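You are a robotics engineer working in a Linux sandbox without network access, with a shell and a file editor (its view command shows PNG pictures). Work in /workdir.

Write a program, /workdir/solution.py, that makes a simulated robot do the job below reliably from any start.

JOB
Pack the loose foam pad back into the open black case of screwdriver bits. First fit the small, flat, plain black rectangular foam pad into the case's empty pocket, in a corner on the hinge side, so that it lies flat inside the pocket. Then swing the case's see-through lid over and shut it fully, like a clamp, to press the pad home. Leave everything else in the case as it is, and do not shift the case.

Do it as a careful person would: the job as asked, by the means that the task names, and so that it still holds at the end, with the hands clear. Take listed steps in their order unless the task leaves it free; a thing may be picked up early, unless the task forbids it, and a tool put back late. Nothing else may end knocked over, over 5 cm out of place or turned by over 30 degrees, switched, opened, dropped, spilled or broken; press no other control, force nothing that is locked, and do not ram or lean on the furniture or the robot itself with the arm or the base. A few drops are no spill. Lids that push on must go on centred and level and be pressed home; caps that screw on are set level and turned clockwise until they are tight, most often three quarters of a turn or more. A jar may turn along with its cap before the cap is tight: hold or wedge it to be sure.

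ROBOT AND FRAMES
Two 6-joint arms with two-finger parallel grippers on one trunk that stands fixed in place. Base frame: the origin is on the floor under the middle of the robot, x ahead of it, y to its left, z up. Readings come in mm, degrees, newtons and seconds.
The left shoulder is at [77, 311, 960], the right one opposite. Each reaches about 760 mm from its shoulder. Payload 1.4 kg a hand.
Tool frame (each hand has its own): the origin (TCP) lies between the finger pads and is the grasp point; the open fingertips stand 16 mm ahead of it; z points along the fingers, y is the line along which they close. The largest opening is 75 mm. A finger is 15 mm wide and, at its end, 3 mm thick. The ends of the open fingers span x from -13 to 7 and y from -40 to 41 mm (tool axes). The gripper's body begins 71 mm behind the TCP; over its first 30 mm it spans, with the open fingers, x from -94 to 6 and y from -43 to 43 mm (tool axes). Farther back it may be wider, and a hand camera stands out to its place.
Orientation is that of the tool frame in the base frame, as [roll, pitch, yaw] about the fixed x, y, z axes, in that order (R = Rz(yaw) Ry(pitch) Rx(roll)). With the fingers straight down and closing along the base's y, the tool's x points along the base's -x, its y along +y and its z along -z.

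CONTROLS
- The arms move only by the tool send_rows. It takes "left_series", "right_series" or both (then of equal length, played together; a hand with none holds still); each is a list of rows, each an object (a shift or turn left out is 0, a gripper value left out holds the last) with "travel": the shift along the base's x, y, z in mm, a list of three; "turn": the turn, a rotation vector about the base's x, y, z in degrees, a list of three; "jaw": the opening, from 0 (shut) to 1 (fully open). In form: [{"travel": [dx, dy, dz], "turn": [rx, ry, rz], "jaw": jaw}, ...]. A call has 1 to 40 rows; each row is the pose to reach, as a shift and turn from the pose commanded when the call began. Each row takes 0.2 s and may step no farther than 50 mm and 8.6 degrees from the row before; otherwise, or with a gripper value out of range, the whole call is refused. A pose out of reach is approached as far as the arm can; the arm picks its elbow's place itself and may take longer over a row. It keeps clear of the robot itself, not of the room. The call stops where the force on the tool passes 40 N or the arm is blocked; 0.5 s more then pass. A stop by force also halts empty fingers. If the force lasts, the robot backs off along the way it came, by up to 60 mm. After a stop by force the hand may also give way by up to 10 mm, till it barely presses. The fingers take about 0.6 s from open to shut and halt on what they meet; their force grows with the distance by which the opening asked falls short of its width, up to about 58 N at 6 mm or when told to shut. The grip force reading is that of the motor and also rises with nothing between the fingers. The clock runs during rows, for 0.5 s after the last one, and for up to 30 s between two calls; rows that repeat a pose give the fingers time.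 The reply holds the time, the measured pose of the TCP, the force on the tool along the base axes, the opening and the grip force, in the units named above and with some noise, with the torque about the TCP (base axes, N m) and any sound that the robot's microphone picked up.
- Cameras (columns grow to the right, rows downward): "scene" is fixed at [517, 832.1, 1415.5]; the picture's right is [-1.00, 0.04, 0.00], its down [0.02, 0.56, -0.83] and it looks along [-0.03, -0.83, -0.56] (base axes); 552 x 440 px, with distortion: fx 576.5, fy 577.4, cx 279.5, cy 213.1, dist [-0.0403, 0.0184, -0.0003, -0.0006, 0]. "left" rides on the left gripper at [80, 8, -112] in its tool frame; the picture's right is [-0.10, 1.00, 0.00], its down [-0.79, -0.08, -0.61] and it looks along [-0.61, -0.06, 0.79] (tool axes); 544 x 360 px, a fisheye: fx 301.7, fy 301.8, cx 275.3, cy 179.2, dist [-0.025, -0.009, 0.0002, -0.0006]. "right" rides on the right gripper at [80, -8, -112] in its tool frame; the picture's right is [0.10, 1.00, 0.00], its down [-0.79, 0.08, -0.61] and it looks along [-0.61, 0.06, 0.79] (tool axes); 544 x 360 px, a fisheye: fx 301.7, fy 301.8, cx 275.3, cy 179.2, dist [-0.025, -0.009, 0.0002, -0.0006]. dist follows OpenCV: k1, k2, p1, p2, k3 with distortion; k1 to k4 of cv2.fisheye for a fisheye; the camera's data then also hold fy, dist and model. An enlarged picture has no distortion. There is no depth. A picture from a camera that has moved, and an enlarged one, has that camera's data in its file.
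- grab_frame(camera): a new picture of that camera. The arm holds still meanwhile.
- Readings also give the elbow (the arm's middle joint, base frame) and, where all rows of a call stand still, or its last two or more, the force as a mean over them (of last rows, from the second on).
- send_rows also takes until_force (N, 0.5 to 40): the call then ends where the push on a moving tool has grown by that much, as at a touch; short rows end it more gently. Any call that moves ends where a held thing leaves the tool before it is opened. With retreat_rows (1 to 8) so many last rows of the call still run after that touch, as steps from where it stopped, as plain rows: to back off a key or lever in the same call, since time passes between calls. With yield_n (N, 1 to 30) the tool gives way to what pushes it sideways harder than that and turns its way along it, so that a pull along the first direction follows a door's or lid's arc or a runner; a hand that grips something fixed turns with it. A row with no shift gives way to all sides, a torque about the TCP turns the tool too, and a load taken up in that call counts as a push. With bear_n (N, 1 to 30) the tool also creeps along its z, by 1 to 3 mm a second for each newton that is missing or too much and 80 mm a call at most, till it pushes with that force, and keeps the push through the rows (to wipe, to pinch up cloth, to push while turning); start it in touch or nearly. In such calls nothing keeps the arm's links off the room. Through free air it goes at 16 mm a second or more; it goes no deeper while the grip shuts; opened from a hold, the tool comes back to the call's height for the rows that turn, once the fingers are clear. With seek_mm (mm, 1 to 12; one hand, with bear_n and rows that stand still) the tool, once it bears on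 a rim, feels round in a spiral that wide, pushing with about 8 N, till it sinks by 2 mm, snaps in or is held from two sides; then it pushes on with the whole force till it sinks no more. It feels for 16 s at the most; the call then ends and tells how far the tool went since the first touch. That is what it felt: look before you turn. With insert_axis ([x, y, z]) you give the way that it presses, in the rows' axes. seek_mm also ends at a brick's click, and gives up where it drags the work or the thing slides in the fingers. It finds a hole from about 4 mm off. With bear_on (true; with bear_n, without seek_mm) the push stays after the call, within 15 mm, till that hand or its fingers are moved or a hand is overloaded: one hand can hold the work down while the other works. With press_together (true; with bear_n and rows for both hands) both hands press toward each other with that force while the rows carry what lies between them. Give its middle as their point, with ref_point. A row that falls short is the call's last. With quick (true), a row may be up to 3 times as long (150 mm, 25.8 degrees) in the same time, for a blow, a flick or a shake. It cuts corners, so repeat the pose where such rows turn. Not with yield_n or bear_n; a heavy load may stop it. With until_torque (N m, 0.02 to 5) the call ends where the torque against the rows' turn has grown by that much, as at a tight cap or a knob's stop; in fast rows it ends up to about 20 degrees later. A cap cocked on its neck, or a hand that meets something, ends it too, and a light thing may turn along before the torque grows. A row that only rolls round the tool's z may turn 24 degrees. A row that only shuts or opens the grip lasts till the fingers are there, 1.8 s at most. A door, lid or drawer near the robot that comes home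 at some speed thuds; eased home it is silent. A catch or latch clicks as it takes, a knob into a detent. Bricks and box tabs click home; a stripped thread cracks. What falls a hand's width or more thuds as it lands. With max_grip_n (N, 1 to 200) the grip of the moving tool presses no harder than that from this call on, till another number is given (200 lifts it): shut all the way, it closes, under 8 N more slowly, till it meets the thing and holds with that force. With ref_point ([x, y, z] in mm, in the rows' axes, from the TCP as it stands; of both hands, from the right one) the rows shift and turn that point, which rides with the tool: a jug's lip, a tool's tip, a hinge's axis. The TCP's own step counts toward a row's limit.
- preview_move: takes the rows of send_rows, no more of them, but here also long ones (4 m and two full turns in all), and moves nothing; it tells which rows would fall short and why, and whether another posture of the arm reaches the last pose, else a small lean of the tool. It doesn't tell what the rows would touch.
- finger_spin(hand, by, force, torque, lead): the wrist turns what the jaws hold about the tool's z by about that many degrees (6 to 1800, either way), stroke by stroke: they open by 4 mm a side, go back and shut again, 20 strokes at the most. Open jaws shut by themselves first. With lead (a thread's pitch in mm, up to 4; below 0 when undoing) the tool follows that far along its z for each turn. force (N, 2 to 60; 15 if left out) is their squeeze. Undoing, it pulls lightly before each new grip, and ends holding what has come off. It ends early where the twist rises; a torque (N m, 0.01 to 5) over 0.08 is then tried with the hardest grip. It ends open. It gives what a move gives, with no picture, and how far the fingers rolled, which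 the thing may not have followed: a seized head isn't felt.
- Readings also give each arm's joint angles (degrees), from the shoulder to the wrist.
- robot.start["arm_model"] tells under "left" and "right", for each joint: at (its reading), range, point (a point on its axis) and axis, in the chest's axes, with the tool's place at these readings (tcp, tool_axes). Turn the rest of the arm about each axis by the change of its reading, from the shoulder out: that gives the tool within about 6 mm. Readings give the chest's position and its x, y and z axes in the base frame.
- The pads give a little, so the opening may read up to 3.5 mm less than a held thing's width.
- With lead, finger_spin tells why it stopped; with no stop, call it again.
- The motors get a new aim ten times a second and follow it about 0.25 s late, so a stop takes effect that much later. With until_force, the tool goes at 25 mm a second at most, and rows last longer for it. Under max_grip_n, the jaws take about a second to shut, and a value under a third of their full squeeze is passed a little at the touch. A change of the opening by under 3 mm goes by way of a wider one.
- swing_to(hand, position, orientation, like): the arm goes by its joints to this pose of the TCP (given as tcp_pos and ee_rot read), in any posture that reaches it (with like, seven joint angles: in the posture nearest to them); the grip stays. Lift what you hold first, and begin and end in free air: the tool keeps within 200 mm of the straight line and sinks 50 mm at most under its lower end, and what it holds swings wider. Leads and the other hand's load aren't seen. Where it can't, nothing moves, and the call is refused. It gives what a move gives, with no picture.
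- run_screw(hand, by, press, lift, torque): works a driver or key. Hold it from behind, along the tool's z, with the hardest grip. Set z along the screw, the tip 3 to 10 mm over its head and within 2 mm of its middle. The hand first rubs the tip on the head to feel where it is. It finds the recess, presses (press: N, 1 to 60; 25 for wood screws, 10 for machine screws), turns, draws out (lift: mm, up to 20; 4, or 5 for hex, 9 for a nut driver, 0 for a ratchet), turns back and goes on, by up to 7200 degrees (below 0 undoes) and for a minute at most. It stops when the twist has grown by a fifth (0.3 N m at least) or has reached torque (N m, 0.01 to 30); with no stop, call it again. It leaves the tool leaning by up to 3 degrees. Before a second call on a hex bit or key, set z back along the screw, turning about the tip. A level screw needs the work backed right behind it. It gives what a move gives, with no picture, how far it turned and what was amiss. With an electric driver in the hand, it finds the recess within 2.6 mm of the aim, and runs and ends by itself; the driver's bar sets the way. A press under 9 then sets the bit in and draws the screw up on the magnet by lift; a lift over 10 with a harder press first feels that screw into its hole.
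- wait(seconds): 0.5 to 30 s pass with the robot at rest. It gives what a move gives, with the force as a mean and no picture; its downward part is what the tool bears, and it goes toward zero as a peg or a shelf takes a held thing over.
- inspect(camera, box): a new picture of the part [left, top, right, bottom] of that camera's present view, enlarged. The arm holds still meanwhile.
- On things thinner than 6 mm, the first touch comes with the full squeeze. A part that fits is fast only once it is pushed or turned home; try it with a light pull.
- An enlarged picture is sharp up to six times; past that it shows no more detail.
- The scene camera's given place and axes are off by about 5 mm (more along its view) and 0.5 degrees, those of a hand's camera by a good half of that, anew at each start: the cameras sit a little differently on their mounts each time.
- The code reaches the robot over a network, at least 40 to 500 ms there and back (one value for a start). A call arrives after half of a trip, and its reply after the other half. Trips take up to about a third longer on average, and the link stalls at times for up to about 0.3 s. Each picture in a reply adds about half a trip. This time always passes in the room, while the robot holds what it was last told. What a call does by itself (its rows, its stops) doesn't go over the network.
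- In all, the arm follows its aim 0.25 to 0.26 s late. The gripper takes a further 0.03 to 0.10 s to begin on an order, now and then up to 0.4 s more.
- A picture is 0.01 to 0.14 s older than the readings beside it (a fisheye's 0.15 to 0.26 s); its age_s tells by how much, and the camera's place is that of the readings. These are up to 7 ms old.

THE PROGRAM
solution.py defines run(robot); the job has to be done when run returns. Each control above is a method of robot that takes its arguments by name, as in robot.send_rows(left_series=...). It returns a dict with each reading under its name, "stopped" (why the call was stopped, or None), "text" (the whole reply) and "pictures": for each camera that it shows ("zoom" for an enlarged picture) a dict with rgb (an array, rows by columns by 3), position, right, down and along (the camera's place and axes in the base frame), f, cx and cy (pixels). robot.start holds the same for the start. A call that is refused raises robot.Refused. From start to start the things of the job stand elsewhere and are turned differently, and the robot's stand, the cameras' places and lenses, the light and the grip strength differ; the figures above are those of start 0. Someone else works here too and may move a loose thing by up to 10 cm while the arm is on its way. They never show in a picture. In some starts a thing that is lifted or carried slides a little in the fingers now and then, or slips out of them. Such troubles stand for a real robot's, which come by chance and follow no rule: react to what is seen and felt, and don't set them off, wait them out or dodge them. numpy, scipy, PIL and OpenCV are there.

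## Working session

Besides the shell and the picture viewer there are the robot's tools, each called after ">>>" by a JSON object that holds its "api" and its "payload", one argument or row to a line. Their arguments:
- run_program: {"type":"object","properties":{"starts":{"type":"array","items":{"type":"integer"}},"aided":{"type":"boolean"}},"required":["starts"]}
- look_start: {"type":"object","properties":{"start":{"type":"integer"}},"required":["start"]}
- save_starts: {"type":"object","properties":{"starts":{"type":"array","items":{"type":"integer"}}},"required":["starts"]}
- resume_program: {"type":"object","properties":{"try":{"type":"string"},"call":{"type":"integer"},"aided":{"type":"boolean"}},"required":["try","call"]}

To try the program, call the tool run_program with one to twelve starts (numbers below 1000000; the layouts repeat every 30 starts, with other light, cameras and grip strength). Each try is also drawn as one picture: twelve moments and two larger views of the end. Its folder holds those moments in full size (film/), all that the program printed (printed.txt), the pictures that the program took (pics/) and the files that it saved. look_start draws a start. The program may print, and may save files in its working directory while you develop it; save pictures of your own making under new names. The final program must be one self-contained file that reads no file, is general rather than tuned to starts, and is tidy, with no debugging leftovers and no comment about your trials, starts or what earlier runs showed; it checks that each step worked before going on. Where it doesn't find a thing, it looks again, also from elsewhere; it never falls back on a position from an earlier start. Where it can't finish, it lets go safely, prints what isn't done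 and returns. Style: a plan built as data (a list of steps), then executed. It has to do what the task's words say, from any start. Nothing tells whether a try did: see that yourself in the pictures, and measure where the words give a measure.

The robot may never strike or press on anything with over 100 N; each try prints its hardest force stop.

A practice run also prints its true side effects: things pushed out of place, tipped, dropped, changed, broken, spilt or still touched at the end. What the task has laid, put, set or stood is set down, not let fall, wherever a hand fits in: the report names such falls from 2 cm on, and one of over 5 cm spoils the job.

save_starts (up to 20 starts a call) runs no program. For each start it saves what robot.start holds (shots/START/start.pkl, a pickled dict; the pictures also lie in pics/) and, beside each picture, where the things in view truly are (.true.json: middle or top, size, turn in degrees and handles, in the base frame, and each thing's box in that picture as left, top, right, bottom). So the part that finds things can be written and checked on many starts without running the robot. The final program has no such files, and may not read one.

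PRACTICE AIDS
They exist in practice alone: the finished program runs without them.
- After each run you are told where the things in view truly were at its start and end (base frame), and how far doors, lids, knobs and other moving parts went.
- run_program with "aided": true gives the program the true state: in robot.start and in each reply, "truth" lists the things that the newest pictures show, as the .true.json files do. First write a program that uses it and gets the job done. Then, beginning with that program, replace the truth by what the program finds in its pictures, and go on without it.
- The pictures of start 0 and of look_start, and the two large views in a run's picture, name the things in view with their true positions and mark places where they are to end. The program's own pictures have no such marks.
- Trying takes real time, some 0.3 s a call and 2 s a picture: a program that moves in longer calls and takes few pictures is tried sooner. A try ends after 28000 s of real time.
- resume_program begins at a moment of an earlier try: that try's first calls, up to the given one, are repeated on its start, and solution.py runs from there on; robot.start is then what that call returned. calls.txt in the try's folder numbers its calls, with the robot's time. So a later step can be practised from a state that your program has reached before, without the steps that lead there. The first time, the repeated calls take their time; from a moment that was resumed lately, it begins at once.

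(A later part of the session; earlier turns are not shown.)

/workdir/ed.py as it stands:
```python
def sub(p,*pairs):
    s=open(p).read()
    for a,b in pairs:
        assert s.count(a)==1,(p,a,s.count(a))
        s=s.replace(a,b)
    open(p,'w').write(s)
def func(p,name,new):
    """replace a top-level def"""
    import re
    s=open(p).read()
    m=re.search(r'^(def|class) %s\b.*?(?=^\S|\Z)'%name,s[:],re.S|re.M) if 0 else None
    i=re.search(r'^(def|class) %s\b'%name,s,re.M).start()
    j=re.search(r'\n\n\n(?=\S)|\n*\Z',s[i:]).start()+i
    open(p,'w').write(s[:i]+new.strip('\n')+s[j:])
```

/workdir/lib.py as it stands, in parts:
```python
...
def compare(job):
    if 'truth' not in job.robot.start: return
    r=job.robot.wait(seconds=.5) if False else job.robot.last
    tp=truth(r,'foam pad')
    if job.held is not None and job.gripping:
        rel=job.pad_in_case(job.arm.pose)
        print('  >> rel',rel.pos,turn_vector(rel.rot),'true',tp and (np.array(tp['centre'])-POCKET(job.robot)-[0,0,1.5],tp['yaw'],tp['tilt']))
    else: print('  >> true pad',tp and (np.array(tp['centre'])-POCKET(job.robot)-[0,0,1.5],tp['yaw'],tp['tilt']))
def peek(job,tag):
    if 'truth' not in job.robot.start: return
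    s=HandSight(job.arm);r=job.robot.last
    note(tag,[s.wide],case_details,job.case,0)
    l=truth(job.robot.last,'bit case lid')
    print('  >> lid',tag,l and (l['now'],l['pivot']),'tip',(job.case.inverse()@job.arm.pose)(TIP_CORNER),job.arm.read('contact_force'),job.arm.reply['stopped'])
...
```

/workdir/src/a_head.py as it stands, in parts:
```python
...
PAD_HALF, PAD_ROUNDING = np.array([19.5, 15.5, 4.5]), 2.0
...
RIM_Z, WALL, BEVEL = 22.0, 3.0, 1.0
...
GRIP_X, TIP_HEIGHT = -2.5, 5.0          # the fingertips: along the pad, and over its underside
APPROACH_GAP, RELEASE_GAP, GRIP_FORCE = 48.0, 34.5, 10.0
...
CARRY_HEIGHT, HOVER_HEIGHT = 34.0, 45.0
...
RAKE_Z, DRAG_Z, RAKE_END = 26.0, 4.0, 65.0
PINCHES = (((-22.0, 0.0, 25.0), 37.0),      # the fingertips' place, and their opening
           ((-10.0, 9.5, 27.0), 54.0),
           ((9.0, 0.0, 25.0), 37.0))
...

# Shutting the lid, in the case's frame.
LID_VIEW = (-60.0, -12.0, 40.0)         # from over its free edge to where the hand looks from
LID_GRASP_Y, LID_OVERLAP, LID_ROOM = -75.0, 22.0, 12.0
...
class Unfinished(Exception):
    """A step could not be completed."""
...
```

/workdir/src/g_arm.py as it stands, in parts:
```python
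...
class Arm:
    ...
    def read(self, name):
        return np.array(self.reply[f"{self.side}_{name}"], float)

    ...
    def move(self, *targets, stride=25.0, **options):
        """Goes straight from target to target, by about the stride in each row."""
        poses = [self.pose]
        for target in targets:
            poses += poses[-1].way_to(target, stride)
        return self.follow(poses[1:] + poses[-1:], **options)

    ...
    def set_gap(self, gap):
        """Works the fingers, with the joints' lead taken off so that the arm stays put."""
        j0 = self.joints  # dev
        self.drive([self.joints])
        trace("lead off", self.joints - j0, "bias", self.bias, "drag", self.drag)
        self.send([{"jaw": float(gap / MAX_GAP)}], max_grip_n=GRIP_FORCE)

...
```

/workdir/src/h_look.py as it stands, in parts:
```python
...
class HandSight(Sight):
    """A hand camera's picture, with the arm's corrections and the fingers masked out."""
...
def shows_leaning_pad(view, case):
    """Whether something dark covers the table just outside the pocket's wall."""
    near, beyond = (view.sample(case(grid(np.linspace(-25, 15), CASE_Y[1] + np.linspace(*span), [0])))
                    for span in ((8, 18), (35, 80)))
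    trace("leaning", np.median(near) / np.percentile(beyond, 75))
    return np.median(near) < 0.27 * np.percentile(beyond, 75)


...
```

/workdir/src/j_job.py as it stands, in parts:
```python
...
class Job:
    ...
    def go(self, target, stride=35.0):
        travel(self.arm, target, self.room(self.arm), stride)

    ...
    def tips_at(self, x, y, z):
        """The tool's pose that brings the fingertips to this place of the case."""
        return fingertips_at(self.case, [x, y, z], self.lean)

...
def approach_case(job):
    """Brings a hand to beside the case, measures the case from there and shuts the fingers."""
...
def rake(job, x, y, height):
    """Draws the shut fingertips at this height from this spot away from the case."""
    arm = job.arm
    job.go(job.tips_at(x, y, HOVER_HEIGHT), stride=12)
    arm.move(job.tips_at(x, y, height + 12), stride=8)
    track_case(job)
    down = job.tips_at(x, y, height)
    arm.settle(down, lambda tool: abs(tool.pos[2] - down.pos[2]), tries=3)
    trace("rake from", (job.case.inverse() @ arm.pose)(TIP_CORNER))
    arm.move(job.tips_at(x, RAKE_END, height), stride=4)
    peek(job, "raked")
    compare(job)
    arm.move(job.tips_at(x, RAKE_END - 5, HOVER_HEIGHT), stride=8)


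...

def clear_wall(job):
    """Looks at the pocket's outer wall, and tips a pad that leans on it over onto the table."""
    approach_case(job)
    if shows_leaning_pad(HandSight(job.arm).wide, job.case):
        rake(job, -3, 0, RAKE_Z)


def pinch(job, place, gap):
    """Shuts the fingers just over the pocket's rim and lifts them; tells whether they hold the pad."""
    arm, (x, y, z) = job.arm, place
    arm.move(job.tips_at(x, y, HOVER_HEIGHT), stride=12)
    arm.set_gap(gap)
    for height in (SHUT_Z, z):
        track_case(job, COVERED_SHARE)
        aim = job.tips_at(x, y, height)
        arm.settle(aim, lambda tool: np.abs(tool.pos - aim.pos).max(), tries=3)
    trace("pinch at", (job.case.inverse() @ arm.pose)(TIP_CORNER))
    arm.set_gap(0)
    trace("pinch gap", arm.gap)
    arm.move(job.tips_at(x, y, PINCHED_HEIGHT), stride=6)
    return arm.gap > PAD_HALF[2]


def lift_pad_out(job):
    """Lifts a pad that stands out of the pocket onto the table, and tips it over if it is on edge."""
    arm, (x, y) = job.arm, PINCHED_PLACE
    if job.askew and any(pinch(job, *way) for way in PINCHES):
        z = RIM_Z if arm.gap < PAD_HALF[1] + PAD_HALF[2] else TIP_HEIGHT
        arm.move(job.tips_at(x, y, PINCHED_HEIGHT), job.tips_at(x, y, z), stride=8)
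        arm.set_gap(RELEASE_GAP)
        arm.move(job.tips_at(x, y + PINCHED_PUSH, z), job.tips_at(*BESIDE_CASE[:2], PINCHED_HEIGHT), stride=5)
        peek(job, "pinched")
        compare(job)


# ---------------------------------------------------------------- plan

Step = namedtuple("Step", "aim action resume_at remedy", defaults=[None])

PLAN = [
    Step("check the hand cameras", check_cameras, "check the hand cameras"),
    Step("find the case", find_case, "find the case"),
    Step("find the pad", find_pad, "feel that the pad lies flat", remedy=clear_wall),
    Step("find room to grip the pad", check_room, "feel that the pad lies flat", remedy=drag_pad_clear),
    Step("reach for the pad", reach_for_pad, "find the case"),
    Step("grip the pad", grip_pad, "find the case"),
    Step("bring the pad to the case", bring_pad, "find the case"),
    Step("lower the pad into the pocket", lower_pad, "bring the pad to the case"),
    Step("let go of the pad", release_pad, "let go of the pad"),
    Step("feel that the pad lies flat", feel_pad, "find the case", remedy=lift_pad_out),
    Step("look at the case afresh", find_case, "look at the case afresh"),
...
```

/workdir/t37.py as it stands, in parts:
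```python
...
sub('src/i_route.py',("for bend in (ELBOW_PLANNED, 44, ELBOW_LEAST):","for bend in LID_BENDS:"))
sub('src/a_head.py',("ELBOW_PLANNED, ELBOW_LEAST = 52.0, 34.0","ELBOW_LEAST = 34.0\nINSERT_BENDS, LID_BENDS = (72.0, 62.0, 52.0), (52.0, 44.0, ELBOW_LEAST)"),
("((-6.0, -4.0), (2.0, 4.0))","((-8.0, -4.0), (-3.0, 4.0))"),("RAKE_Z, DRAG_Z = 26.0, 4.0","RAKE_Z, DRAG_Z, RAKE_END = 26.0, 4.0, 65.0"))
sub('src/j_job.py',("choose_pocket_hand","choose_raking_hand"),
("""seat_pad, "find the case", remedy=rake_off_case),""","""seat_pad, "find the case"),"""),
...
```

```bash
cd /workdir; for s in 39 35; do echo "# $s"; grep -E '^dropped|pinch|seat tips|true pad|leaning|lost|too low|rake|^feel|^find' runs/041_start$s/log.txt | awk '/^dropped/{f=1} f' | sed -n '1,44p' | sed 's/array//g; s/track case pos/c/; s/ rot.*//; s/>> true pad/T/' | tr -s ' ' | cut -c1-130 | uniq | paste -sd'|' ; done; grep -B12 'slipped out' runs/041_start37/log.txt | head -16 | cut -c1-200; grep -h 'left the tool' runs/041*/log.txt | cut -c1-300
```

```text
# 39
dropped (([-6., -4., 25.]), -91.0, 0)|find the pad: no camera shows the pad| leaning 0.73649615| T (([-6. , -4. , 20.5]), -91.0, 0)| T (([-5. , -4. , 20.5]), -91.0, 0)| seat tips at [-7.29 -3.74 31.52]| T (([-2. , -1. , 21.5]), -74.0, 56)| seat tips at [ 3.43 6.39 25.62]|feel that the pad lies flat: the pad lies askew in the pocket| T (([-3. , -1. , 21.5]), -83.0, 30)| pinch at [-21.92 0.05 25.48]| pinch gap 29.5| pinched pos [541.94 -88.52 718.35]| >> lid pinched (123.8, [569.0, -150.0, 742.0]) tip [-51.32 69.36 53.89] [ 2.5 3.8 -1.6] None| T (([-39. , 76. , 10.5]), -108.0, 90)|find room to grip the pad: neither hand can grip the pad where it lies| T (([-39. , 76. , 10.5]), -108.0, 90)| seat tips at [-10.38 -6.09 6.73]| T (([-39. , 76. ,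 10.5]), -108.0, 90)| seat tips at [-4.9 -0.54 8. ]|feel that the pad lies flat: the pad is not in the pocket|find room to grip the pad: neither hand can grip the pad where it lies| T (([-39. , 76. , 10.5]), -108.0, 90)| seat tips at [-10.26 -4.37 9.51]| T (([-39. , 76. , 10.5]), -108.0, 90)| seat tips at [-5.03 -0.6 9.55]|feel that the pad lies flat: the pad is not in the pocket|find room to grip the pad: neither hand can grip the pad where it lies| T (([-39. , 76. , 10.5]), -108.0, 90)| seat tips at [-9.98 -5.64 9.03]| T (([-39. , 76. , 10.5]), -108.0, 90)| seat tips at [-5.86 1.57 8.99]|feel that the pad lies flat: the pad is not in the pocket|find room to grip the pad: neither hand can grip the pad where it lies| T (([-39. , 76. , 10.5]), -108.0, 90)| seat tips at [-12.33 -7.84 6.69]| T (([-39. , 76. , 10.5]), -108.0, 90)| seat tips at [-8.04 1.32 7.51]|feel that the pad lies flat: the pad is not in the pocket
# 35
dropped (([-1., 13., 26.]), -91.0, 3)|find the pad: no camera shows the pad| leaning 0.6685755| T (([-1. , 13. , 21.5]), -91.0, 3)| T (([-1. , 14. , 21.5]), -91.0, 3)| seat tips at [-11.44 -9.35 7.78]| T (([ 1. , 12. , 22.5]), -146.0, 72)| seat tips at [-3.61 -1.76 10.14]|feel that the pad lies flat: the pad is not in the pocket|find the pad: no camera shows the pad| leaning 0.67476535| T (([12. , 3. , 25.5]), -150.0, 84)| T (([11. , -7. , 21.5]), 149.0, 136)| seat tips at [-6.7 -2.84 32.47]| T (([11. , -5. , 21.5]), 169.0, 111)| seat tips at [-4.05 6.29 29.22]|feel that the pad lies flat: the pad lies askew in the pocket| T (([11. , -6. , 21.5]), 154.0, 127)| pinch at [-20.85 -0.93 24.71]| pinch gap 8.5| pinched pos [550.93 -86.2 720.13]| >> lid pinched (113.2, [575.0, -152.0, 742.0]) tip [-48.85 70.07 57.71] [ 4.7 4.1 -1. ] None| T (([-48. , 76. , -0.5]),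 -93.0, 0)| T (([ 8. , -1. , 2.5]), -94.0, 0)| T (([ 9. , -1. , 2.5]), -94.0, 0)| seat tips at [-8.54 -4.16 13.44]| T (([ 9. , -1. , 2.5]), -94.0, 0)| seat tips at [-4.42 1.91 13.76]
    == grip the pad grip_pad
  fingers pos [465.11 244.   764.56] rot [171.82   0.  ] hd 141.5 share 0.73
    lead off [-0.07 -0.04 -0.    0.03  0.02  0.03] bias [-0.02 -0.05 -0.05  0.01 -0.05 -0.02] drag [0.17 0.72 0.26 0.31 0.26 0.22]
  track pad pos [471.39 240.14 732.2 ] rot [ 0.21 -0.03] hd -38.7 share 1.00
    settle [ 2.15 -0.27  1.83 -0.   -0.56 -0.06]
    settle [-0.45 -0.37 -0.67  0.04  0.2  -0.04]
  track pad pos [470.98 240.13 732.96] rot [-0.14 -0.07] hd -38.7 share 1.00
    lead off [ 0.13  0.11  0.05 -0.43  0.03  0.05] bias [-0.02 -0.07 -0.05 -0.02 -0.05 -0.02] drag [0.17 0.68 0.25 0.33 0.26 0.22]
  track pad pos [471.14 240.91 733.35] rot [-0.31 -0.43] hd -38.6 share 1.00
    grip along -1.9 height 4.8 cant 0.0 gap 30.1 force 13.6
    == bring the pad to the case bring_pad
  !! send_rows stopped in row 5 (left hand): the held thing left the tool; the commanded pose is now the measured one [] t 34.8 [([465.6, 244.4, 783.8], 11.8)] {'name': 'foam pad', 'centre': [464.0, 2
bring the pad to the case: the pad has slipped out
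--
    slide -0.11
  track case pos [486.96 -54.56 729.43] rot [-0.46 -0.13] hd 0.0 share 0.92
  !! send_rows stopped in row 5 (left hand): the held thing left the tool; the commanded pose is now the measured one [] t 34.8 [([465.6, 244.4, 783.8], 11.8)] {'name': 'foam pad', 'centre': [464.0, 246.0, 724.0], 'size': [31.0, 39.0, 9.0], 'yaw': -126.0, 'tilt': 0, 'foot_top_z': [720.0, 729.0]}
  !! send_rows stopped in row 1 (right hand): the held thing left the tool; the commanded pose is now the measured one [] t 175.6 [([481.9, -33.2, 743.0], 16.6)] {'name': 'foam pad', 'centre': [503.0, -30.0, 736.0], 'size': [31.0, 39.0, 9.0], 'yaw': 101.0, 'tilt': 90, 'foot_top_z': [720.0, 751.0]}
  !! send_rows stopped in row 8 (right hand): the held thing left the tool; the commanded pose is now the measured one [] t 95.3 [([528.2, -20.5, 773.4], 17.0)] {'name': 'foam pad', 'centre': [538.0, -22.0, 724.0], 'size': [31.0, 39.0, 9.0], 'yaw': 90.0, 'tilt': 0, 'foot_top_z': [720.0, 729.0]}
bring the pad to the case: the right arm was stopped (stopped in row 8 (right hand): the held thing left the tool; the commanded pose is now the measured one)
```

```bash
cd /workdir; python - <<'E'
from ed import *
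s=open('src/a_head.py').read()
i=s.index('PINCHES =');j=s.index('\n# Shutting')
s=s[:i]+'''PINCHES = (((-8.0, 9.5, 27.5), 54.0),       # the fingertips' place, and their opening
           ((-22.0, 0.0, 25.0), 37.0),
           ((9.0, 0.0, 25.0), 37.0))
PINCHED_PLACE, PINCHED_HEIGHT, TIP_OVER = (-58.0, 68.0), 56.0, 28.0
'''+s[j:]
open('src/a_head.py','w').write(s)
s=open('src/j_job.py').read()
i=s.index('def clear_wall');j=s.index('def pinch')
s=s[:i]+s[j:]
open('src/j_job.py','w').write(s)
func('src/j_job.py','lift_pad_out','''
def lift_pad_out(job):
    """Lifts a pad that stands over the pocket's rim onto the table, and tips it over if it is on edge."""
    arm, (x, y) = job.arm, PINCHED_PLACE
    if any(pinch(job, *way) for way in PINCHES):
        z = RIM_Z if arm.gap < PAD_HALF[1] + PAD_HALF[2] else TIP_HEIGHT
        arm.move(job.tips_at(x, y, PINCHED_HEIGHT), job.tips_at(x, y, z), stride=8)
        arm.set_gap(RELEASE_GAP)
        arm.move(job.tips_at(x, y, RIM_Z), job.tips_at(x, y + TIP_OVER, RIM_Z), stride=5)
        peek(job, "pinched")
        compare(job)
        raise Unfinished("the pad had fallen on the case and is back on the table")


def clear_rim(job):
    """Tips a pad that leans on the pocket's outer wall over, or lifts one off the pocket."""
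    approach_case(job)
    if shows_leaning_pad(HandSight(job.arm).wide, job.case):
        rake(job, -3, 0, RAKE_Z)
    else:
        lift_pad_out(job)


def clear_pocket(job):
    if job.askew:
        lift_pad_out(job)
''')
sub('src/j_job.py',("remedy=clear_wall","remedy=clear_rim"),("remedy=lift_pad_out","remedy=clear_pocket"),
 ("    arm.move(job.tips_at(x, y, HOVER_HEIGHT), stride=12)\n    arm.set_gap(gap)","    job.go(job.tips_at(x, y, HOVER_HEIGHT), stride=12)\n    arm.set_gap(gap)"))
E
echo '[[0,-5,0],[0,7,0],[-6,5,0],[0,11,0],[-2,15,0],[-6,-2,0],[-4,0,0],[1,-9,0],[6,0,0],[-3,19,0]]' > drops.json; rm -f locks/*; python -c "import lib"
```

```text
(no output)
```

>>> {"api": "run_program", "payload": {
  "starts": [39,33,57,41,44,49,35,37,46,43],
  "aided": true
}}

```text
start 39: the program ran to its end; ended at 301 s after 253 calls; force stops 0; side effects: none; picture: runs/042_start39/film.png
truly, at the start (base frame, mm): foam pad middle [468.0, 124.0, 724.0], turned -86.0 degrees; bit case pocket top [542.0, -90.0, 723.0], turned -90.0 degrees; bit case lid middle [607.0, -150.0, 778.0], turned to 123.8 degrees (shut 0.0, open 180.0); small opening pick middle [490.0, -89.0, 733.0], turned -90.0 degrees; bit case middle [521.0, -160.0, 731.0], turned -90.0 degrees; bit magnetiser middle [497.0, -90.0, 727.0], turned -90.0 degrees; power adapter middle [625.0, -150.0, 749.0], turned 0.0 degrees
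truly, at the end (base frame, mm): foam pad middle [540.0, -91.0, 727.0], turned -90.0 degrees; bit case pocket top [541.0, -90.0, 723.0], turned -90.0 degrees; bit case lid middle [518.0, -150.0, 753.0], turned to -0.0 degrees (shut 0.0, open 180.0); blue brush middle [370.0, 513.0, 723.0], turned -82.0 degrees; plastic spudger middle [410.0, 510.0, 722.0], turned -94.0 degrees; alcohol pad middle [490.0, 500.0, 734.0], turned -90.0 degrees; flat bit middle [483.0, -221.0, 737.0], turned -90.0 degrees; flat bit middle [483.0, -213.0, 737.0], turned -90.0 degrees; flat bit middle [495.0, -221.0, 737.0], turned -90.0 degrees; square bit middle [483.0, -205.0, 737.0], turned -90.0 degrees; flat bit middle [495.0, -213.0, 737.0], turned -90.0 degrees; square bit middle [482.0, -197.0, 737.0], turned -90.0 degrees; flat bit middle [507.0, -221.0, 737.0], turned -90.0 degrees; square bit middle [495.0, -205.0, 737.0], turned -90.0 degrees; square bit middle [482.0, -189.0, 737.0], turned -90.0 degrees; flat bit middle [507.0, -213.0, 737.0], turned -90.0 degrees
truly, parts that move: bit case lid turns from 0 (shut) to 180 (open) degrees: 123.8 at the start, -0 to 124.3 on the way, -0 at the end
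drop at [-2, 15, 0]
dropped (array([-1., 13., 26.]), -91.0, 3)
lower the pad into the pocket: dropped on purpose
bring the pad to the case: the pad has slipped out
find the pad: no camera shows the pad
find the pad: the pad had fallen on the case and is back on the table

start 33: the program ran to its end; ended at 269 s after 178 calls; force stops 0; side effects: none; picture: runs/042_start33/film.png
truly, at the start (base frame, mm): foam pad middle [485.0, 139.0, 724.0], turned 109.0 degrees; bit case pocket top [492.0, -90.0, 723.0], turned -90.0 degrees; bit case lid middle [557.0, -150.0, 778.0], turned to 123.8 degrees (shut 0.0, open 180.0); blue brush middle [320.0, 513.0, 723.0], turned -82.0 degrees; plastic spudger middle [360.0, 510.0, 722.0], turned -94.0 degrees; small opening pick middle [440.0, -89.0, 733.0], turned -90.0 degrees; bit magnetiser middle [447.0, -90.0, 727.0], turned -90.0 degrees; alcohol pad middle [440.0, 500.0, 734.0], turned -90.0 degrees; bit case middle [471.0, -160.0, 731.0], turned -90.0 degrees; power adapter middle [575.0, -150.0, 749.0], turned 0.0 degrees; microfibre cloth middle [374.0, 698.0, 721.0]
truly, at the end (base frame, mm): foam pad middle [493.0, -89.0, 727.0], turned 90.0 degrees; bit case pocket top [493.0, -91.0, 723.0], turned -90.0 degrees; bit case lid middle [469.0, -151.0, 753.0], turned to -0.0 degrees (shut 0.0, open 180.0); blue brush middle [320.0, 513.0, 723.0], turned -82.0 degrees; plastic spudger middle [360.0, 510.0, 722.0], turned -94.0 degrees; alcohol pad middle [440.0, 500.0, 734.0], turned -90.0 degrees; flat bit middle [433.0, -221.0, 737.0], turned -90.0 degrees; flat bit middle [433.0, -213.0, 737.0], turned -90.0 degrees; flat bit middle [445.0, -221.0, 737.0], turned -90.0 degrees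; square bit middle [433.0, -205.0, 737.0], turned -90.0 degrees; flat bit middle [445.0, -213.0, 737.0], turned -91.0 degrees; flat bit middle [457.0, -221.0, 737.0], turned -90.0 degrees; square bit middle [433.0, -197.0, 737.0], turned -90.0 degrees; square bit middle [445.0, -205.0, 737.0], turned -91.0 degrees; flat bit middle [457.0, -213.0, 737.0], turned -90.0 degrees; flat bit middle [470.0, -221.0, 737.0], turned -90.0 degrees
truly, parts that move: bit case lid turns from 0 (shut) to 180 (open) degrees: 123.8 at the start, -0 to 123.8 on the way, -0 at the end
drop at [0, 7, 0]
dropped (array([ 1.,  2., 16.]), 90.0, 39)
lower the pad into the pocket: dropped on purpose
bring the pad to the case: the pad has slipped out
find the pad: no camera shows the pad

start 57: the program ran to its end; ended at 226 s after 177 calls; force stops 0; side effects: none; picture: runs/042_start57/film.png
truly, at the start (base frame, mm): foam pad middle [505.0, 161.0, 724.0], turned -118.0 degrees; bit case pocket top [542.0, -40.0, 723.0], turned -90.0 degrees; bit case lid middle [607.0, -100.0, 778.0], turned to 123.8 degrees (shut 0.0, open 180.0); blue brush middle [370.0, 563.0, 723.0], turned -82.0 degrees; plastic spudger middle [410.0, 560.0, 722.0], turned -94.0 degrees; alcohol pad middle [490.0, 550.0, 734.0], turned -90.0 degrees; bit case middle [521.0, -110.0, 731.0], turned -90.0 degrees; small opening pick middle [490.0, -39.0, 733.0], turned -90.0 degrees; bit magnetiser middle [497.0, -40.0, 727.0], turned -90.0 degrees; microfibre cloth middle [424.0, 748.0, 721.0]; power adapter middle [625.0, -100.0, 749.0], turned 0.0 degrees
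truly, at the end (base frame, mm): foam pad middle [541.0, -41.0, 727.0], turned 90.0 degrees; bit case pocket top [542.0, -40.0, 723.0], turned -90.0 degrees; bit case lid middle [518.0, -100.0, 753.0], turned to -0.0 degrees (shut 0.0, open 180.0); blue brush middle [370.0, 563.0, 723.0], turned -82.0 degrees; plastic spudger middle [410.0, 560.0, 722.0], turned -94.0 degrees; alcohol pad middle [490.0, 550.0, 734.0], turned -90.0 degrees; flat bit middle [483.0, -171.0, 737.0], turned -90.0 degrees; flat bit middle [483.0, -163.0, 737.0], turned -90.0 degrees; flat bit middle [495.0, -171.0, 737.0], turned -90.0 degrees; square bit middle [483.0, -155.0, 737.0], turned -90.0 degrees; flat bit middle [495.0, -163.0, 737.0], turned -90.0 degrees; flat bit middle [507.0, -171.0, 737.0], turned -90.0 degrees; square bit middle [483.0, -147.0, 737.0], turned -90.0 degrees; square bit middle [495.0, -155.0, 737.0], turned -90.0 degrees; flat bit middle [507.0, -163.0, 737.0], turned -90.0 degrees; flat bit middle [520.0, -171.0, 737.0], turned -90.0 degrees
truly, parts that move: bit case lid turns from 0 (shut) to 180 (open) degrees: 123.8 at the start, -0 to 123.9 on the way, -0 at the end
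drop at [-3, 19, 0]
dropped (array([-6., 51.,  4.]), 90.0, 180)
lower the pad into the pocket: dropped on purpose
bring the pad to the case: the pad has slipped out

start 41: the program ran to its end; ended at 399 s after 244 calls; force stops 0; side effects: none; picture: runs/042_start41/film.png
truly, at the start (base frame, mm): foam pad middle [459.0, 183.0, 724.0], turned -20.0 degrees; bit case pocket top [542.0, -40.0, 723.0], turned -90.0 degrees; bit case lid middle [607.0, -100.0, 778.0], turned to 123.8 degrees (shut 0.0, open 180.0); blue brush middle [370.0, 563.0, 723.0], turned -82.0 degrees; plastic spudger middle [410.0, 560.0, 722.0], turned -94.0 degrees; alcohol pad middle [490.0, 550.0, 734.0], turned -90.0 degrees; bit case middle [521.0, -110.0, 731.0], turned -90.0 degrees; small opening pick middle [490.0, -39.0, 733.0], turned -90.0 degrees; bit magnetiser middle [497.0, -40.0, 727.0], turned -90.0 degrees; power adapter middle [625.0, -100.0, 749.0], turned 0.0 degrees; microfibre cloth middle [424.0, 748.0, 721.0]
truly, at the end (base frame, mm): foam pad middle [540.0, -42.0, 727.0], turned 90.0 degrees; bit case pocket top [542.0, -41.0, 723.0], turned -90.0 degrees; bit case lid middle [518.0, -101.0, 753.0], turned to -0.0 degrees (shut 0.0, open 180.0); blue brush middle [370.0, 563.0, 723.0], turned -82.0 degrees; plastic spudger middle [410.0, 560.0, 722.0], turned -94.0 degrees; alcohol pad middle [490.0, 550.0, 734.0], turned -90.0 degrees; flat bit middle [483.0, -171.0, 737.0], turned -90.0 degrees; flat bit middle [482.0, -163.0, 737.0], turned -90.0 degrees; flat bit middle [495.0, -171.0, 737.0], turned -90.0 degrees; square bit middle [482.0, -155.0, 737.0], turned -90.0 degrees; flat bit middle [495.0, -163.0, 737.0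], turned -90.0 degrees; flat bit middle [507.0, -171.0, 737.0], turned -90.0 degrees; square bit middle [482.0, -147.0, 737.0], turned -90.0 degrees; square bit middle [495.0, -155.0, 737.0], turned -90.0 degrees; flat bit middle [507.0, -164.0, 737.0], turned -90.0 degrees; flat bit middle [519.0, -171.0, 737.0], turned -90.0 degrees
truly, parts that move: bit case lid turns from 0 (shut) to 180 (open) degrees: 123.8 at the start, -0 to 124.4 on the way, -0 at the end
drop at [0, -5, 0]
grip the pad: the pad is not where it should be
dropped (array([ 0., -4., 16.]), -90.0, 39)
lower the pad into the pocket: dropped on purpose
bring the pad to the case: the pad has slipped out
find the pad: no camera shows the pad
find the pad: the pad had fallen on the case and is back on the table

start 44: the program ran to its end; ended at 405 s after 234 calls; force stops 0; side effects: none; picture: runs/042_start44/film.png
truly, at the start (base frame, mm): foam pad middle [394.0, 152.0, 724.0], turned 153.0 degrees; bit case pocket top [492.0, -40.0, 723.0], turned -90.0 degrees; bit case lid middle [557.0, -100.0, 778.0], turned to 123.8 degrees (shut 0.0, open 180.0); small opening pick middle [440.0, -39.0, 733.0], turned -90.0 degrees; bit magnetiser middle [447.0, -40.0, 727.0], turned -90.0 degrees; bit case middle [471.0, -110.0, 731.0], turned -90.0 degrees; power adapter middle [575.0, -100.0, 749.0], turned 0.0 degrees
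truly, at the end (base frame, mm): foam pad middle [491.0, -41.0, 727.0], turned 90.0 degrees; bit case pocket top [492.0, -40.0, 723.0], turned -90.0 degrees; bit case lid middle [468.0, -100.0, 753.0], turned to -0.0 degrees (shut 0.0, open 180.0); blue brush middle [320.0, 563.0, 723.0], turned -82.0 degrees; plastic spudger middle [360.0, 560.0, 722.0], turned -94.0 degrees; alcohol pad middle [440.0, 550.0, 734.0], turned -90.0 degrees; flat bit middle [433.0, -171.0, 737.0], turned -90.0 degrees; flat bit middle [445.0, -171.0, 737.0], turned -90.0 degrees; flat bit middle [433.0, -163.0, 737.0], turned -90.0 degrees; flat bit middle [445.0, -163.0, 737.0], turned -90.0 degrees; flat bit middle [457.0, -171.0, 737.0], turned -90.0 degrees; square bit middle [433.0, -155.0, 737.0], turned -90.0 degrees; flat bit middle [457.0, -163.0, 737.0], turned -90.0 degrees; square bit middle [445.0, -155.0, 737.0], turned -90.0 degrees; flat bit middle [470.0, -171.0, 737.0], turned -90.0 degrees; square bit middle [433.0, -147.0, 737.0], turned -90.0 degrees
truly, parts that move: bit case lid turns from 0 (shut) to 180 (open) degrees: 123.8 at the start, -0 to 124 on the way, -0 at the end
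drop at [-4, 0, 0]
reach for the pad: the hand camera does not show the pad
dropped (array([-3., -1., 16.]), 90.0, 29)
lower the pad into the pocket: dropped on purpose
bring the pad to the case: the pad has slipped out
find the pad: no camera shows the pad
find the pad: the pad had fallen on the case and is back on the table

start 49: the program ran to its end; ended at 433 s after 329 calls; force stops 0; side effects: none; picture: runs/042_start49/film.png
truly, at the start (base frame, mm): foam pad middle [478.0, 260.0, 724.0], turned 80.0 degrees; bit case pocket top [492.0, 10.0, 723.0], turned -90.0 degrees; bit case lid middle [557.0, -50.0, 778.0], turned to 123.8 degrees (shut 0.0, open 180.0); bit case middle [471.0, -60.0, 731.0], turned -90.0 degrees; small opening pick middle [440.0, 11.0, 733.0], turned -90.0 degrees; bit magnetiser middle [447.0, 10.0, 727.0], turned -90.0 degrees; power adapter middle [575.0, -50.0, 749.0], turned 0.0 degrees
truly, at the end (base frame, mm): foam pad middle [492.0, 10.0, 727.0], turned 90.0 degrees; bit case pocket top [492.0, 10.0, 723.0], turned -90.0 degrees; bit case lid middle [469.0, -50.0, 753.0], turned to -0.0 degrees (shut 0.0, open 180.0); blue brush middle [320.0, 613.0, 723.0], turned -82.0 degrees; plastic spudger middle [360.0, 610.0, 722.0], turned -94.0 degrees; alcohol pad middle [440.0, 600.0, 734.0], turned -90.0 degrees; flat bit middle [433.0, -120.0, 737.0], turned -90.0 degrees; flat bit middle [445.0, -120.0, 737.0], turned -90.0 degrees; flat bit middle [433.0, -112.0, 737.0], turned -90.0 degrees; flat bit middle [457.0, -120.0, 737.0], turned -90.0 degrees; flat bit middle [445.0, -112.0, 737.0], turned -90.0 degrees; square bit middle [433.0, -104.0, 737.0], turned -90.0 degrees; flat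 bit middle [470.0, -120.0, 737.0], turned -90.0 degrees; flat bit middle [457.0, -112.0, 737.0], turned -90.0 degrees; square bit middle [445.0, -104.0, 737.0], turned -90.0 degrees; solid state drive middle [420.0, -700.0, 727.0], turned -92.0 degrees
truly, parts that move: bit case lid turns from 0 (shut) to 180 (open) degrees: 123.8 at the start, -0 to 123.9 on the way, -0 at the end
drop at [6, 0, 0]
dropped (array([ 4., -1., 17.]), 90.0, 31)
lower the pad into the pocket: dropped on purpose
bring the pad to the case: the pad has slipped out
find the pad: no camera shows the pad
find the pad: the pad had fallen on the case and is back on the table
find the pad: no camera shows the pad
find the pad: the pad had fallen on the case and is back on the table

start 35: the program ran to its end; ended at 363 s after 263 calls; force stops 0; side effects: none; picture: runs/042_start35/film.png
truly, at the start (base frame, mm): foam pad middle [521.0, -6.0, 724.0], turned -123.0 degrees; bit case pocket top [542.0, -90.0, 723.0], turned -90.0 degrees; bit case lid middle [607.0, -150.0, 778.0], turned to 123.8 degrees (shut 0.0, open 180.0); small opening pick middle [490.0, -89.0, 733.0], turned -90.0 degrees; bit case middle [521.0, -160.0, 731.0], turned -90.0 degrees; bit magnetiser middle [497.0, -90.0, 727.0], turned -90.0 degrees; power adapter middle [625.0, -150.0, 749.0], turned 0.0 degrees
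truly, at the end (base frame, mm): foam pad middle [542.0, -88.0, 727.0], turned -90.0 degrees; bit case pocket top [542.0, -88.0, 723.0], turned -90.0 degrees; bit case lid middle [518.0, -148.0, 753.0], turned to -0.0 degrees (shut 0.0, open 180.0); blue brush middle [370.0, 513.0, 723.0], turned -82.0 degrees; plastic spudger middle [410.0, 510.0, 722.0], turned -94.0 degrees; alcohol pad middle [490.0, 500.0, 734.0], turned -90.0 degrees; flat bit middle [483.0, -219.0, 737.0], turned -90.0 degrees; flat bit middle [483.0, -211.0, 737.0], turned -90.0 degrees; flat bit middle [495.0, -219.0, 737.0], turned -90.0 degrees; square bit middle [483.0, -203.0, 737.0], turned -90.0 degrees; flat bit middle [495.0, -211.0, 737.0], turned -90.0 degrees; square bit middle [483.0, -195.0, 737.0], turned -90.0 degrees; flat bit middle [507.0, -219.0, 737.0], turned -90.0 degrees; square bit middle [495.0, -203.0, 737.0], turned -90.0 degrees; square bit middle [483.0, -187.0, 737.0], turned -90.0 degrees; flat bit middle [507.0, -211.0, 737.0], turned -90.0 degrees
truly, parts that move: bit case lid turns from 0 (shut) to 180 (open) degrees: 123.8 at the start, -0 to 123.9 on the way, -0 at the end
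drop at [-6, -2, 0]
dropped (array([-5., -6., 25.]), -91.0, 0)
lower the pad into the pocket: dropped on purpose
bring the pad to the case: the pad has slipped out
find the pad: no camera shows the pad
find the pad: the pad had fallen on the case and is back on the table

start 37: the program ran to its end; ended at 283 s after 214 calls; force stops 0; side effects: none; picture: runs/042_start37/film.png
truly, at the start (base frame, mm): foam pad middle [471.0, 242.0, 724.0], turned -127.0 degrees; bit case pocket top [492.0, -40.0, 723.0], turned -90.0 degrees; bit case lid middle [557.0, -100.0, 778.0], turned to 123.8 degrees (shut 0.0, open 180.0); blue brush middle [320.0, 563.0, 723.0], turned -82.0 degrees; plastic spudger middle [360.0, 560.0, 722.0], turned -94.0 degrees; alcohol pad middle [440.0, 550.0, 734.0], turned -90.0 degrees; small opening pick middle [440.0, -39.0, 733.0], turned -90.0 degrees; bit case middle [471.0, -110.0, 731.0], turned -90.0 degrees; bit magnetiser middle [447.0, -40.0, 727.0], turned -90.0 degrees; power adapter middle [575.0, -100.0, 749.0], turned 0.0 degrees; microfibre cloth middle [374.0, 748.0, 721.0]
truly, at the end (base frame, mm): foam pad middle [492.0, -40.0, 727.0], turned -90.0 degrees; bit case pocket top [492.0, -40.0, 723.0], turned -90.0 degrees; bit case lid middle [468.0, -100.0, 753.0], turned to -0.0 degrees (shut 0.0, open 180.0); blue brush middle [320.0, 563.0, 723.0], turned -82.0 degrees; plastic spudger middle [360.0, 560.0, 722.0], turned -94.0 degrees; alcohol pad middle [440.0, 550.0, 734.0], turned -90.0 degrees; flat bit middle [433.0, -171.0, 737.0], turned -90.0 degrees; flat bit middle [445.0, -171.0, 737.0], turned -90.0 degrees; flat bit middle [433.0, -163.0, 737.0], turned -90.0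 degrees; flat bit middle [445.0, -163.0, 737.0], turned -90.0 degrees; flat bit middle [457.0, -171.0, 737.0], turned -90.0 degrees; square bit middle [433.0, -155.0, 737.0], turned -90.0 degrees; flat bit middle [457.0, -163.0, 737.0], turned -90.0 degrees; square bit middle [445.0, -155.0, 737.0], turned -90.0 degrees; flat bit middle [470.0, -171.0, 737.0], turned -90.0 degrees; square bit middle [433.0, -147.0, 737.0], turned -90.0 degrees
truly, parts that move: bit case lid turns from 0 (shut) to 180 (open) degrees: 123.8 at the start, -0 to 123.9 on the way, -0 at the end
drop at [-6, 5, 0]
dropped (array([-7.,  5., 26.]), -90.0, 2)
lower the pad into the pocket: dropped on purpose
bring the pad to the case: the pad has slipped out
find the pad: no camera shows the pad
find the pad: the pad had fallen on the case and is back on the table

start 46: the program ran to its end; ended at 642 s after 426 calls; force stops 0; side effects: none; picture: runs/042_start46/film.png
truly, at the start (base frame, mm): foam pad middle [557.0, 39.0, 724.0], turned 73.0 degrees; bit case pocket top [592.0, -90.0, 723.0], turned -90.0 degrees; bit case lid middle [657.0, -150.0, 778.0], turned to 123.8 degrees (shut 0.0, open 180.0); small opening pick middle [540.0, -89.0, 733.0], turned -90.0 degrees; bit magnetiser middle [547.0, -90.0, 727.0], turned -90.0 degrees; cross bit middle [533.0, -117.0, 737.0], turned -90.0 degrees; square bit middle [533.0, -189.0, 737.0], turned -90.0 degrees; hex bit middle [533.0, -181.0, 737.0], turned -90.0 degrees; square bit middle [533.0, -197.0, 737.0], turned -90.0 degrees; hex bit middle [533.0, -173.0, 737.0], turned -90.0 degrees; square bit middle [533.0, -205.0, 737.0], turned -90.0 degrees; hex bit middle [533.0, -165.0, 737.0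], turned -90.0 degrees; star bit middle [533.0, -157.0, 737.0], turned -90.0 degrees; flat bit middle [533.0, -221.0, 737.0], turned -90.0 degrees; star bit middle [533.0, -149.0, 737.0], turned -90.0 degrees; cross bit middle [545.0, -125.0, 737.0], turned -90.0 degrees
truly, at the end (base frame, mm): foam pad middle [583.0, -48.0, 724.0], turned 91.0 degrees; bit case pocket top [592.0, -90.0, 723.0], turned -90.0 degrees; bit case lid middle [657.0, -150.0, 778.0], turned to 123.8 degrees (shut 0.0, open 180.0); blue brush middle [420.0, 513.0, 723.0], turned -82.0 degrees; plastic spudger middle [460.0, 510.0, 722.0], turned -94.0 degrees; alcohol pad middle [540.0, 500.0, 734.0], turned -90.0 degrees; flat bit middle [533.0, -221.0, 737.0], turned -90.0 degrees; flat bit middle [533.0, -213.0, 737.0], turned -90.0 degrees; flat bit middle [545.0, -221.0, 737.0], turned -90.0 degrees; square bit middle [533.0, -205.0, 737.0], turned -90.0 degrees; flat bit middle [545.0, -213.0, 737.0], turned -90.0 degrees; square bit middle [533.0, -197.0, 737.0], turned -90.0 degrees; square bit middle [545.0, -205.0, 737.0], turned -90.0 degrees; flat bit middle [557.0, -221.0, 737.0], turned -90.0 degrees; square bit middle [533.0, -189.0, 737.0], turned -90.0 degrees; flat bit middle [557.0, -213.0, 737.0], turned -90.0 degrees
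truly, parts that move: bit case lid turns from 0 (shut) to 180 (open) degrees: 123.8 at the start, 123.8 to 123.8 on the way, 123.8 at the end
drop at [0, 11, 0]
bring the pad to the case: the pad needs another grip
lower the pad into the pocket: the hand camera has lost the case
lower the pad into the pocket: the hand was stopped on its way
bring the pad to the case: the pad has slipped out
find room to grip the pad: neither hand can grip the pad where it lies
feel that the pad lies flat: the pad is not in the pocket
find room to grip the pad: neither hand can grip the pad where it lies
feel that the pad lies flat: the pad is not in the pocket
find room to grip the pad: neither hand can grip the pad where it lies
feel that the pad lies flat: the pad is not in the pocket
find room to grip the pad: neither hand can grip the pad where it lies
feel that the pad lies flat: the pad is not in the pocket
find room to grip the pad: neither hand can grip the pad where it lies
feel that the pad lies flat: the pad is not in the pocket
find room to grip the pad: neither hand can grip the pad where it lies
feel that the pad lies flat: the pad is not in the pocket
find room to grip the pad: neither hand can grip the pad where it lies
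Not done: find room to grip the pad; reach for the pad; grip the pad; bring the pad to the case; lower the pad into the pocket; let go of the pad; feel that the pad lies flat; look at the case afresh; swing the lid over; shut the lid fully

start 43: the program ran to its end; ended at 266 s after 183 calls; force stops 0; side effects: none; picture: runs/042_start43/film.png
truly, at the start (base frame, mm): foam pad middle [589.0, 187.0, 724.0], turned -49.0 degrees; bit case pocket top [592.0, 10.0, 723.0], turned -90.0 degrees; bit case lid middle [657.0, -50.0, 778.0], turned to 123.8 degrees (shut 0.0, open 180.0); blue brush middle [420.0, 613.0, 723.0], turned -82.0 degrees; plastic spudger middle [460.0, 610.0, 722.0], turned -94.0 degrees; alcohol pad middle [540.0, 600.0, 734.0], turned -90.0 degrees; small opening pick middle [540.0, 11.0, 733.0], turned -90.0 degrees; bit magnetiser middle [547.0, 10.0, 727.0], turned -90.0 degrees; bit case middle [571.0, -60.0, 731.0], turned -90.0 degrees
truly, at the end (base frame, mm): foam pad middle [593.0, 8.0, 727.0], turned -90.0 degrees; bit case pocket top [593.0, 10.0, 723.0], turned -90.0 degrees; bit case lid middle [569.0, -50.0, 753.0], turned to -0.0 degrees (shut 0.0, open 180.0); blue brush middle [420.0, 613.0, 723.0], turned -82.0 degrees; plastic spudger middle [460.0, 610.0, 722.0], turned -94.0 degrees; alcohol pad middle [540.0, 600.0, 734.0], turned -90.0 degrees; flat bit middle [533.0, -121.0, 737.0], turned -90.0 degrees; flat bit middle [533.0, -113.0, 737.0], turned -90.0 degrees; flat bit middle [545.0, -121.0, 737.0], turned -90.0 degrees; square bit middle [533.0, -105.0, 737.0], turned -90.0 degrees; flat bit middle [545.0, -113.0, 737.0], turned -90.0 degrees; laptop battery middle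 [430.0, -740.0, 728.0], turned -89.0 degrees; flat bit middle [557.0, -121.0, 737.0], turned -90.0 degrees
truly, parts that move: bit case lid turns from 0 (shut) to 180 (open) degrees: 123.8 at the start, -0 to 123.8 on the way, -0 at the end; near controller right stick turns from -22 (shut) to 22 (open) degrees: -0 at the start, -0 to -0 on the way, -0 at the end; near controller left stick turns from -22 (shut) to 22 (open) degrees: -0 at the start, -0 to -0 on the way, -0 at the end
drop at [1, -9, 0]
dropped (array([ 1., -6., 17.]), -90.0, 43)
lower the pad into the pocket: dropped on purpose
bring the pad to the case: the pad has slipped out
find the pad: no camera shows the pad
```

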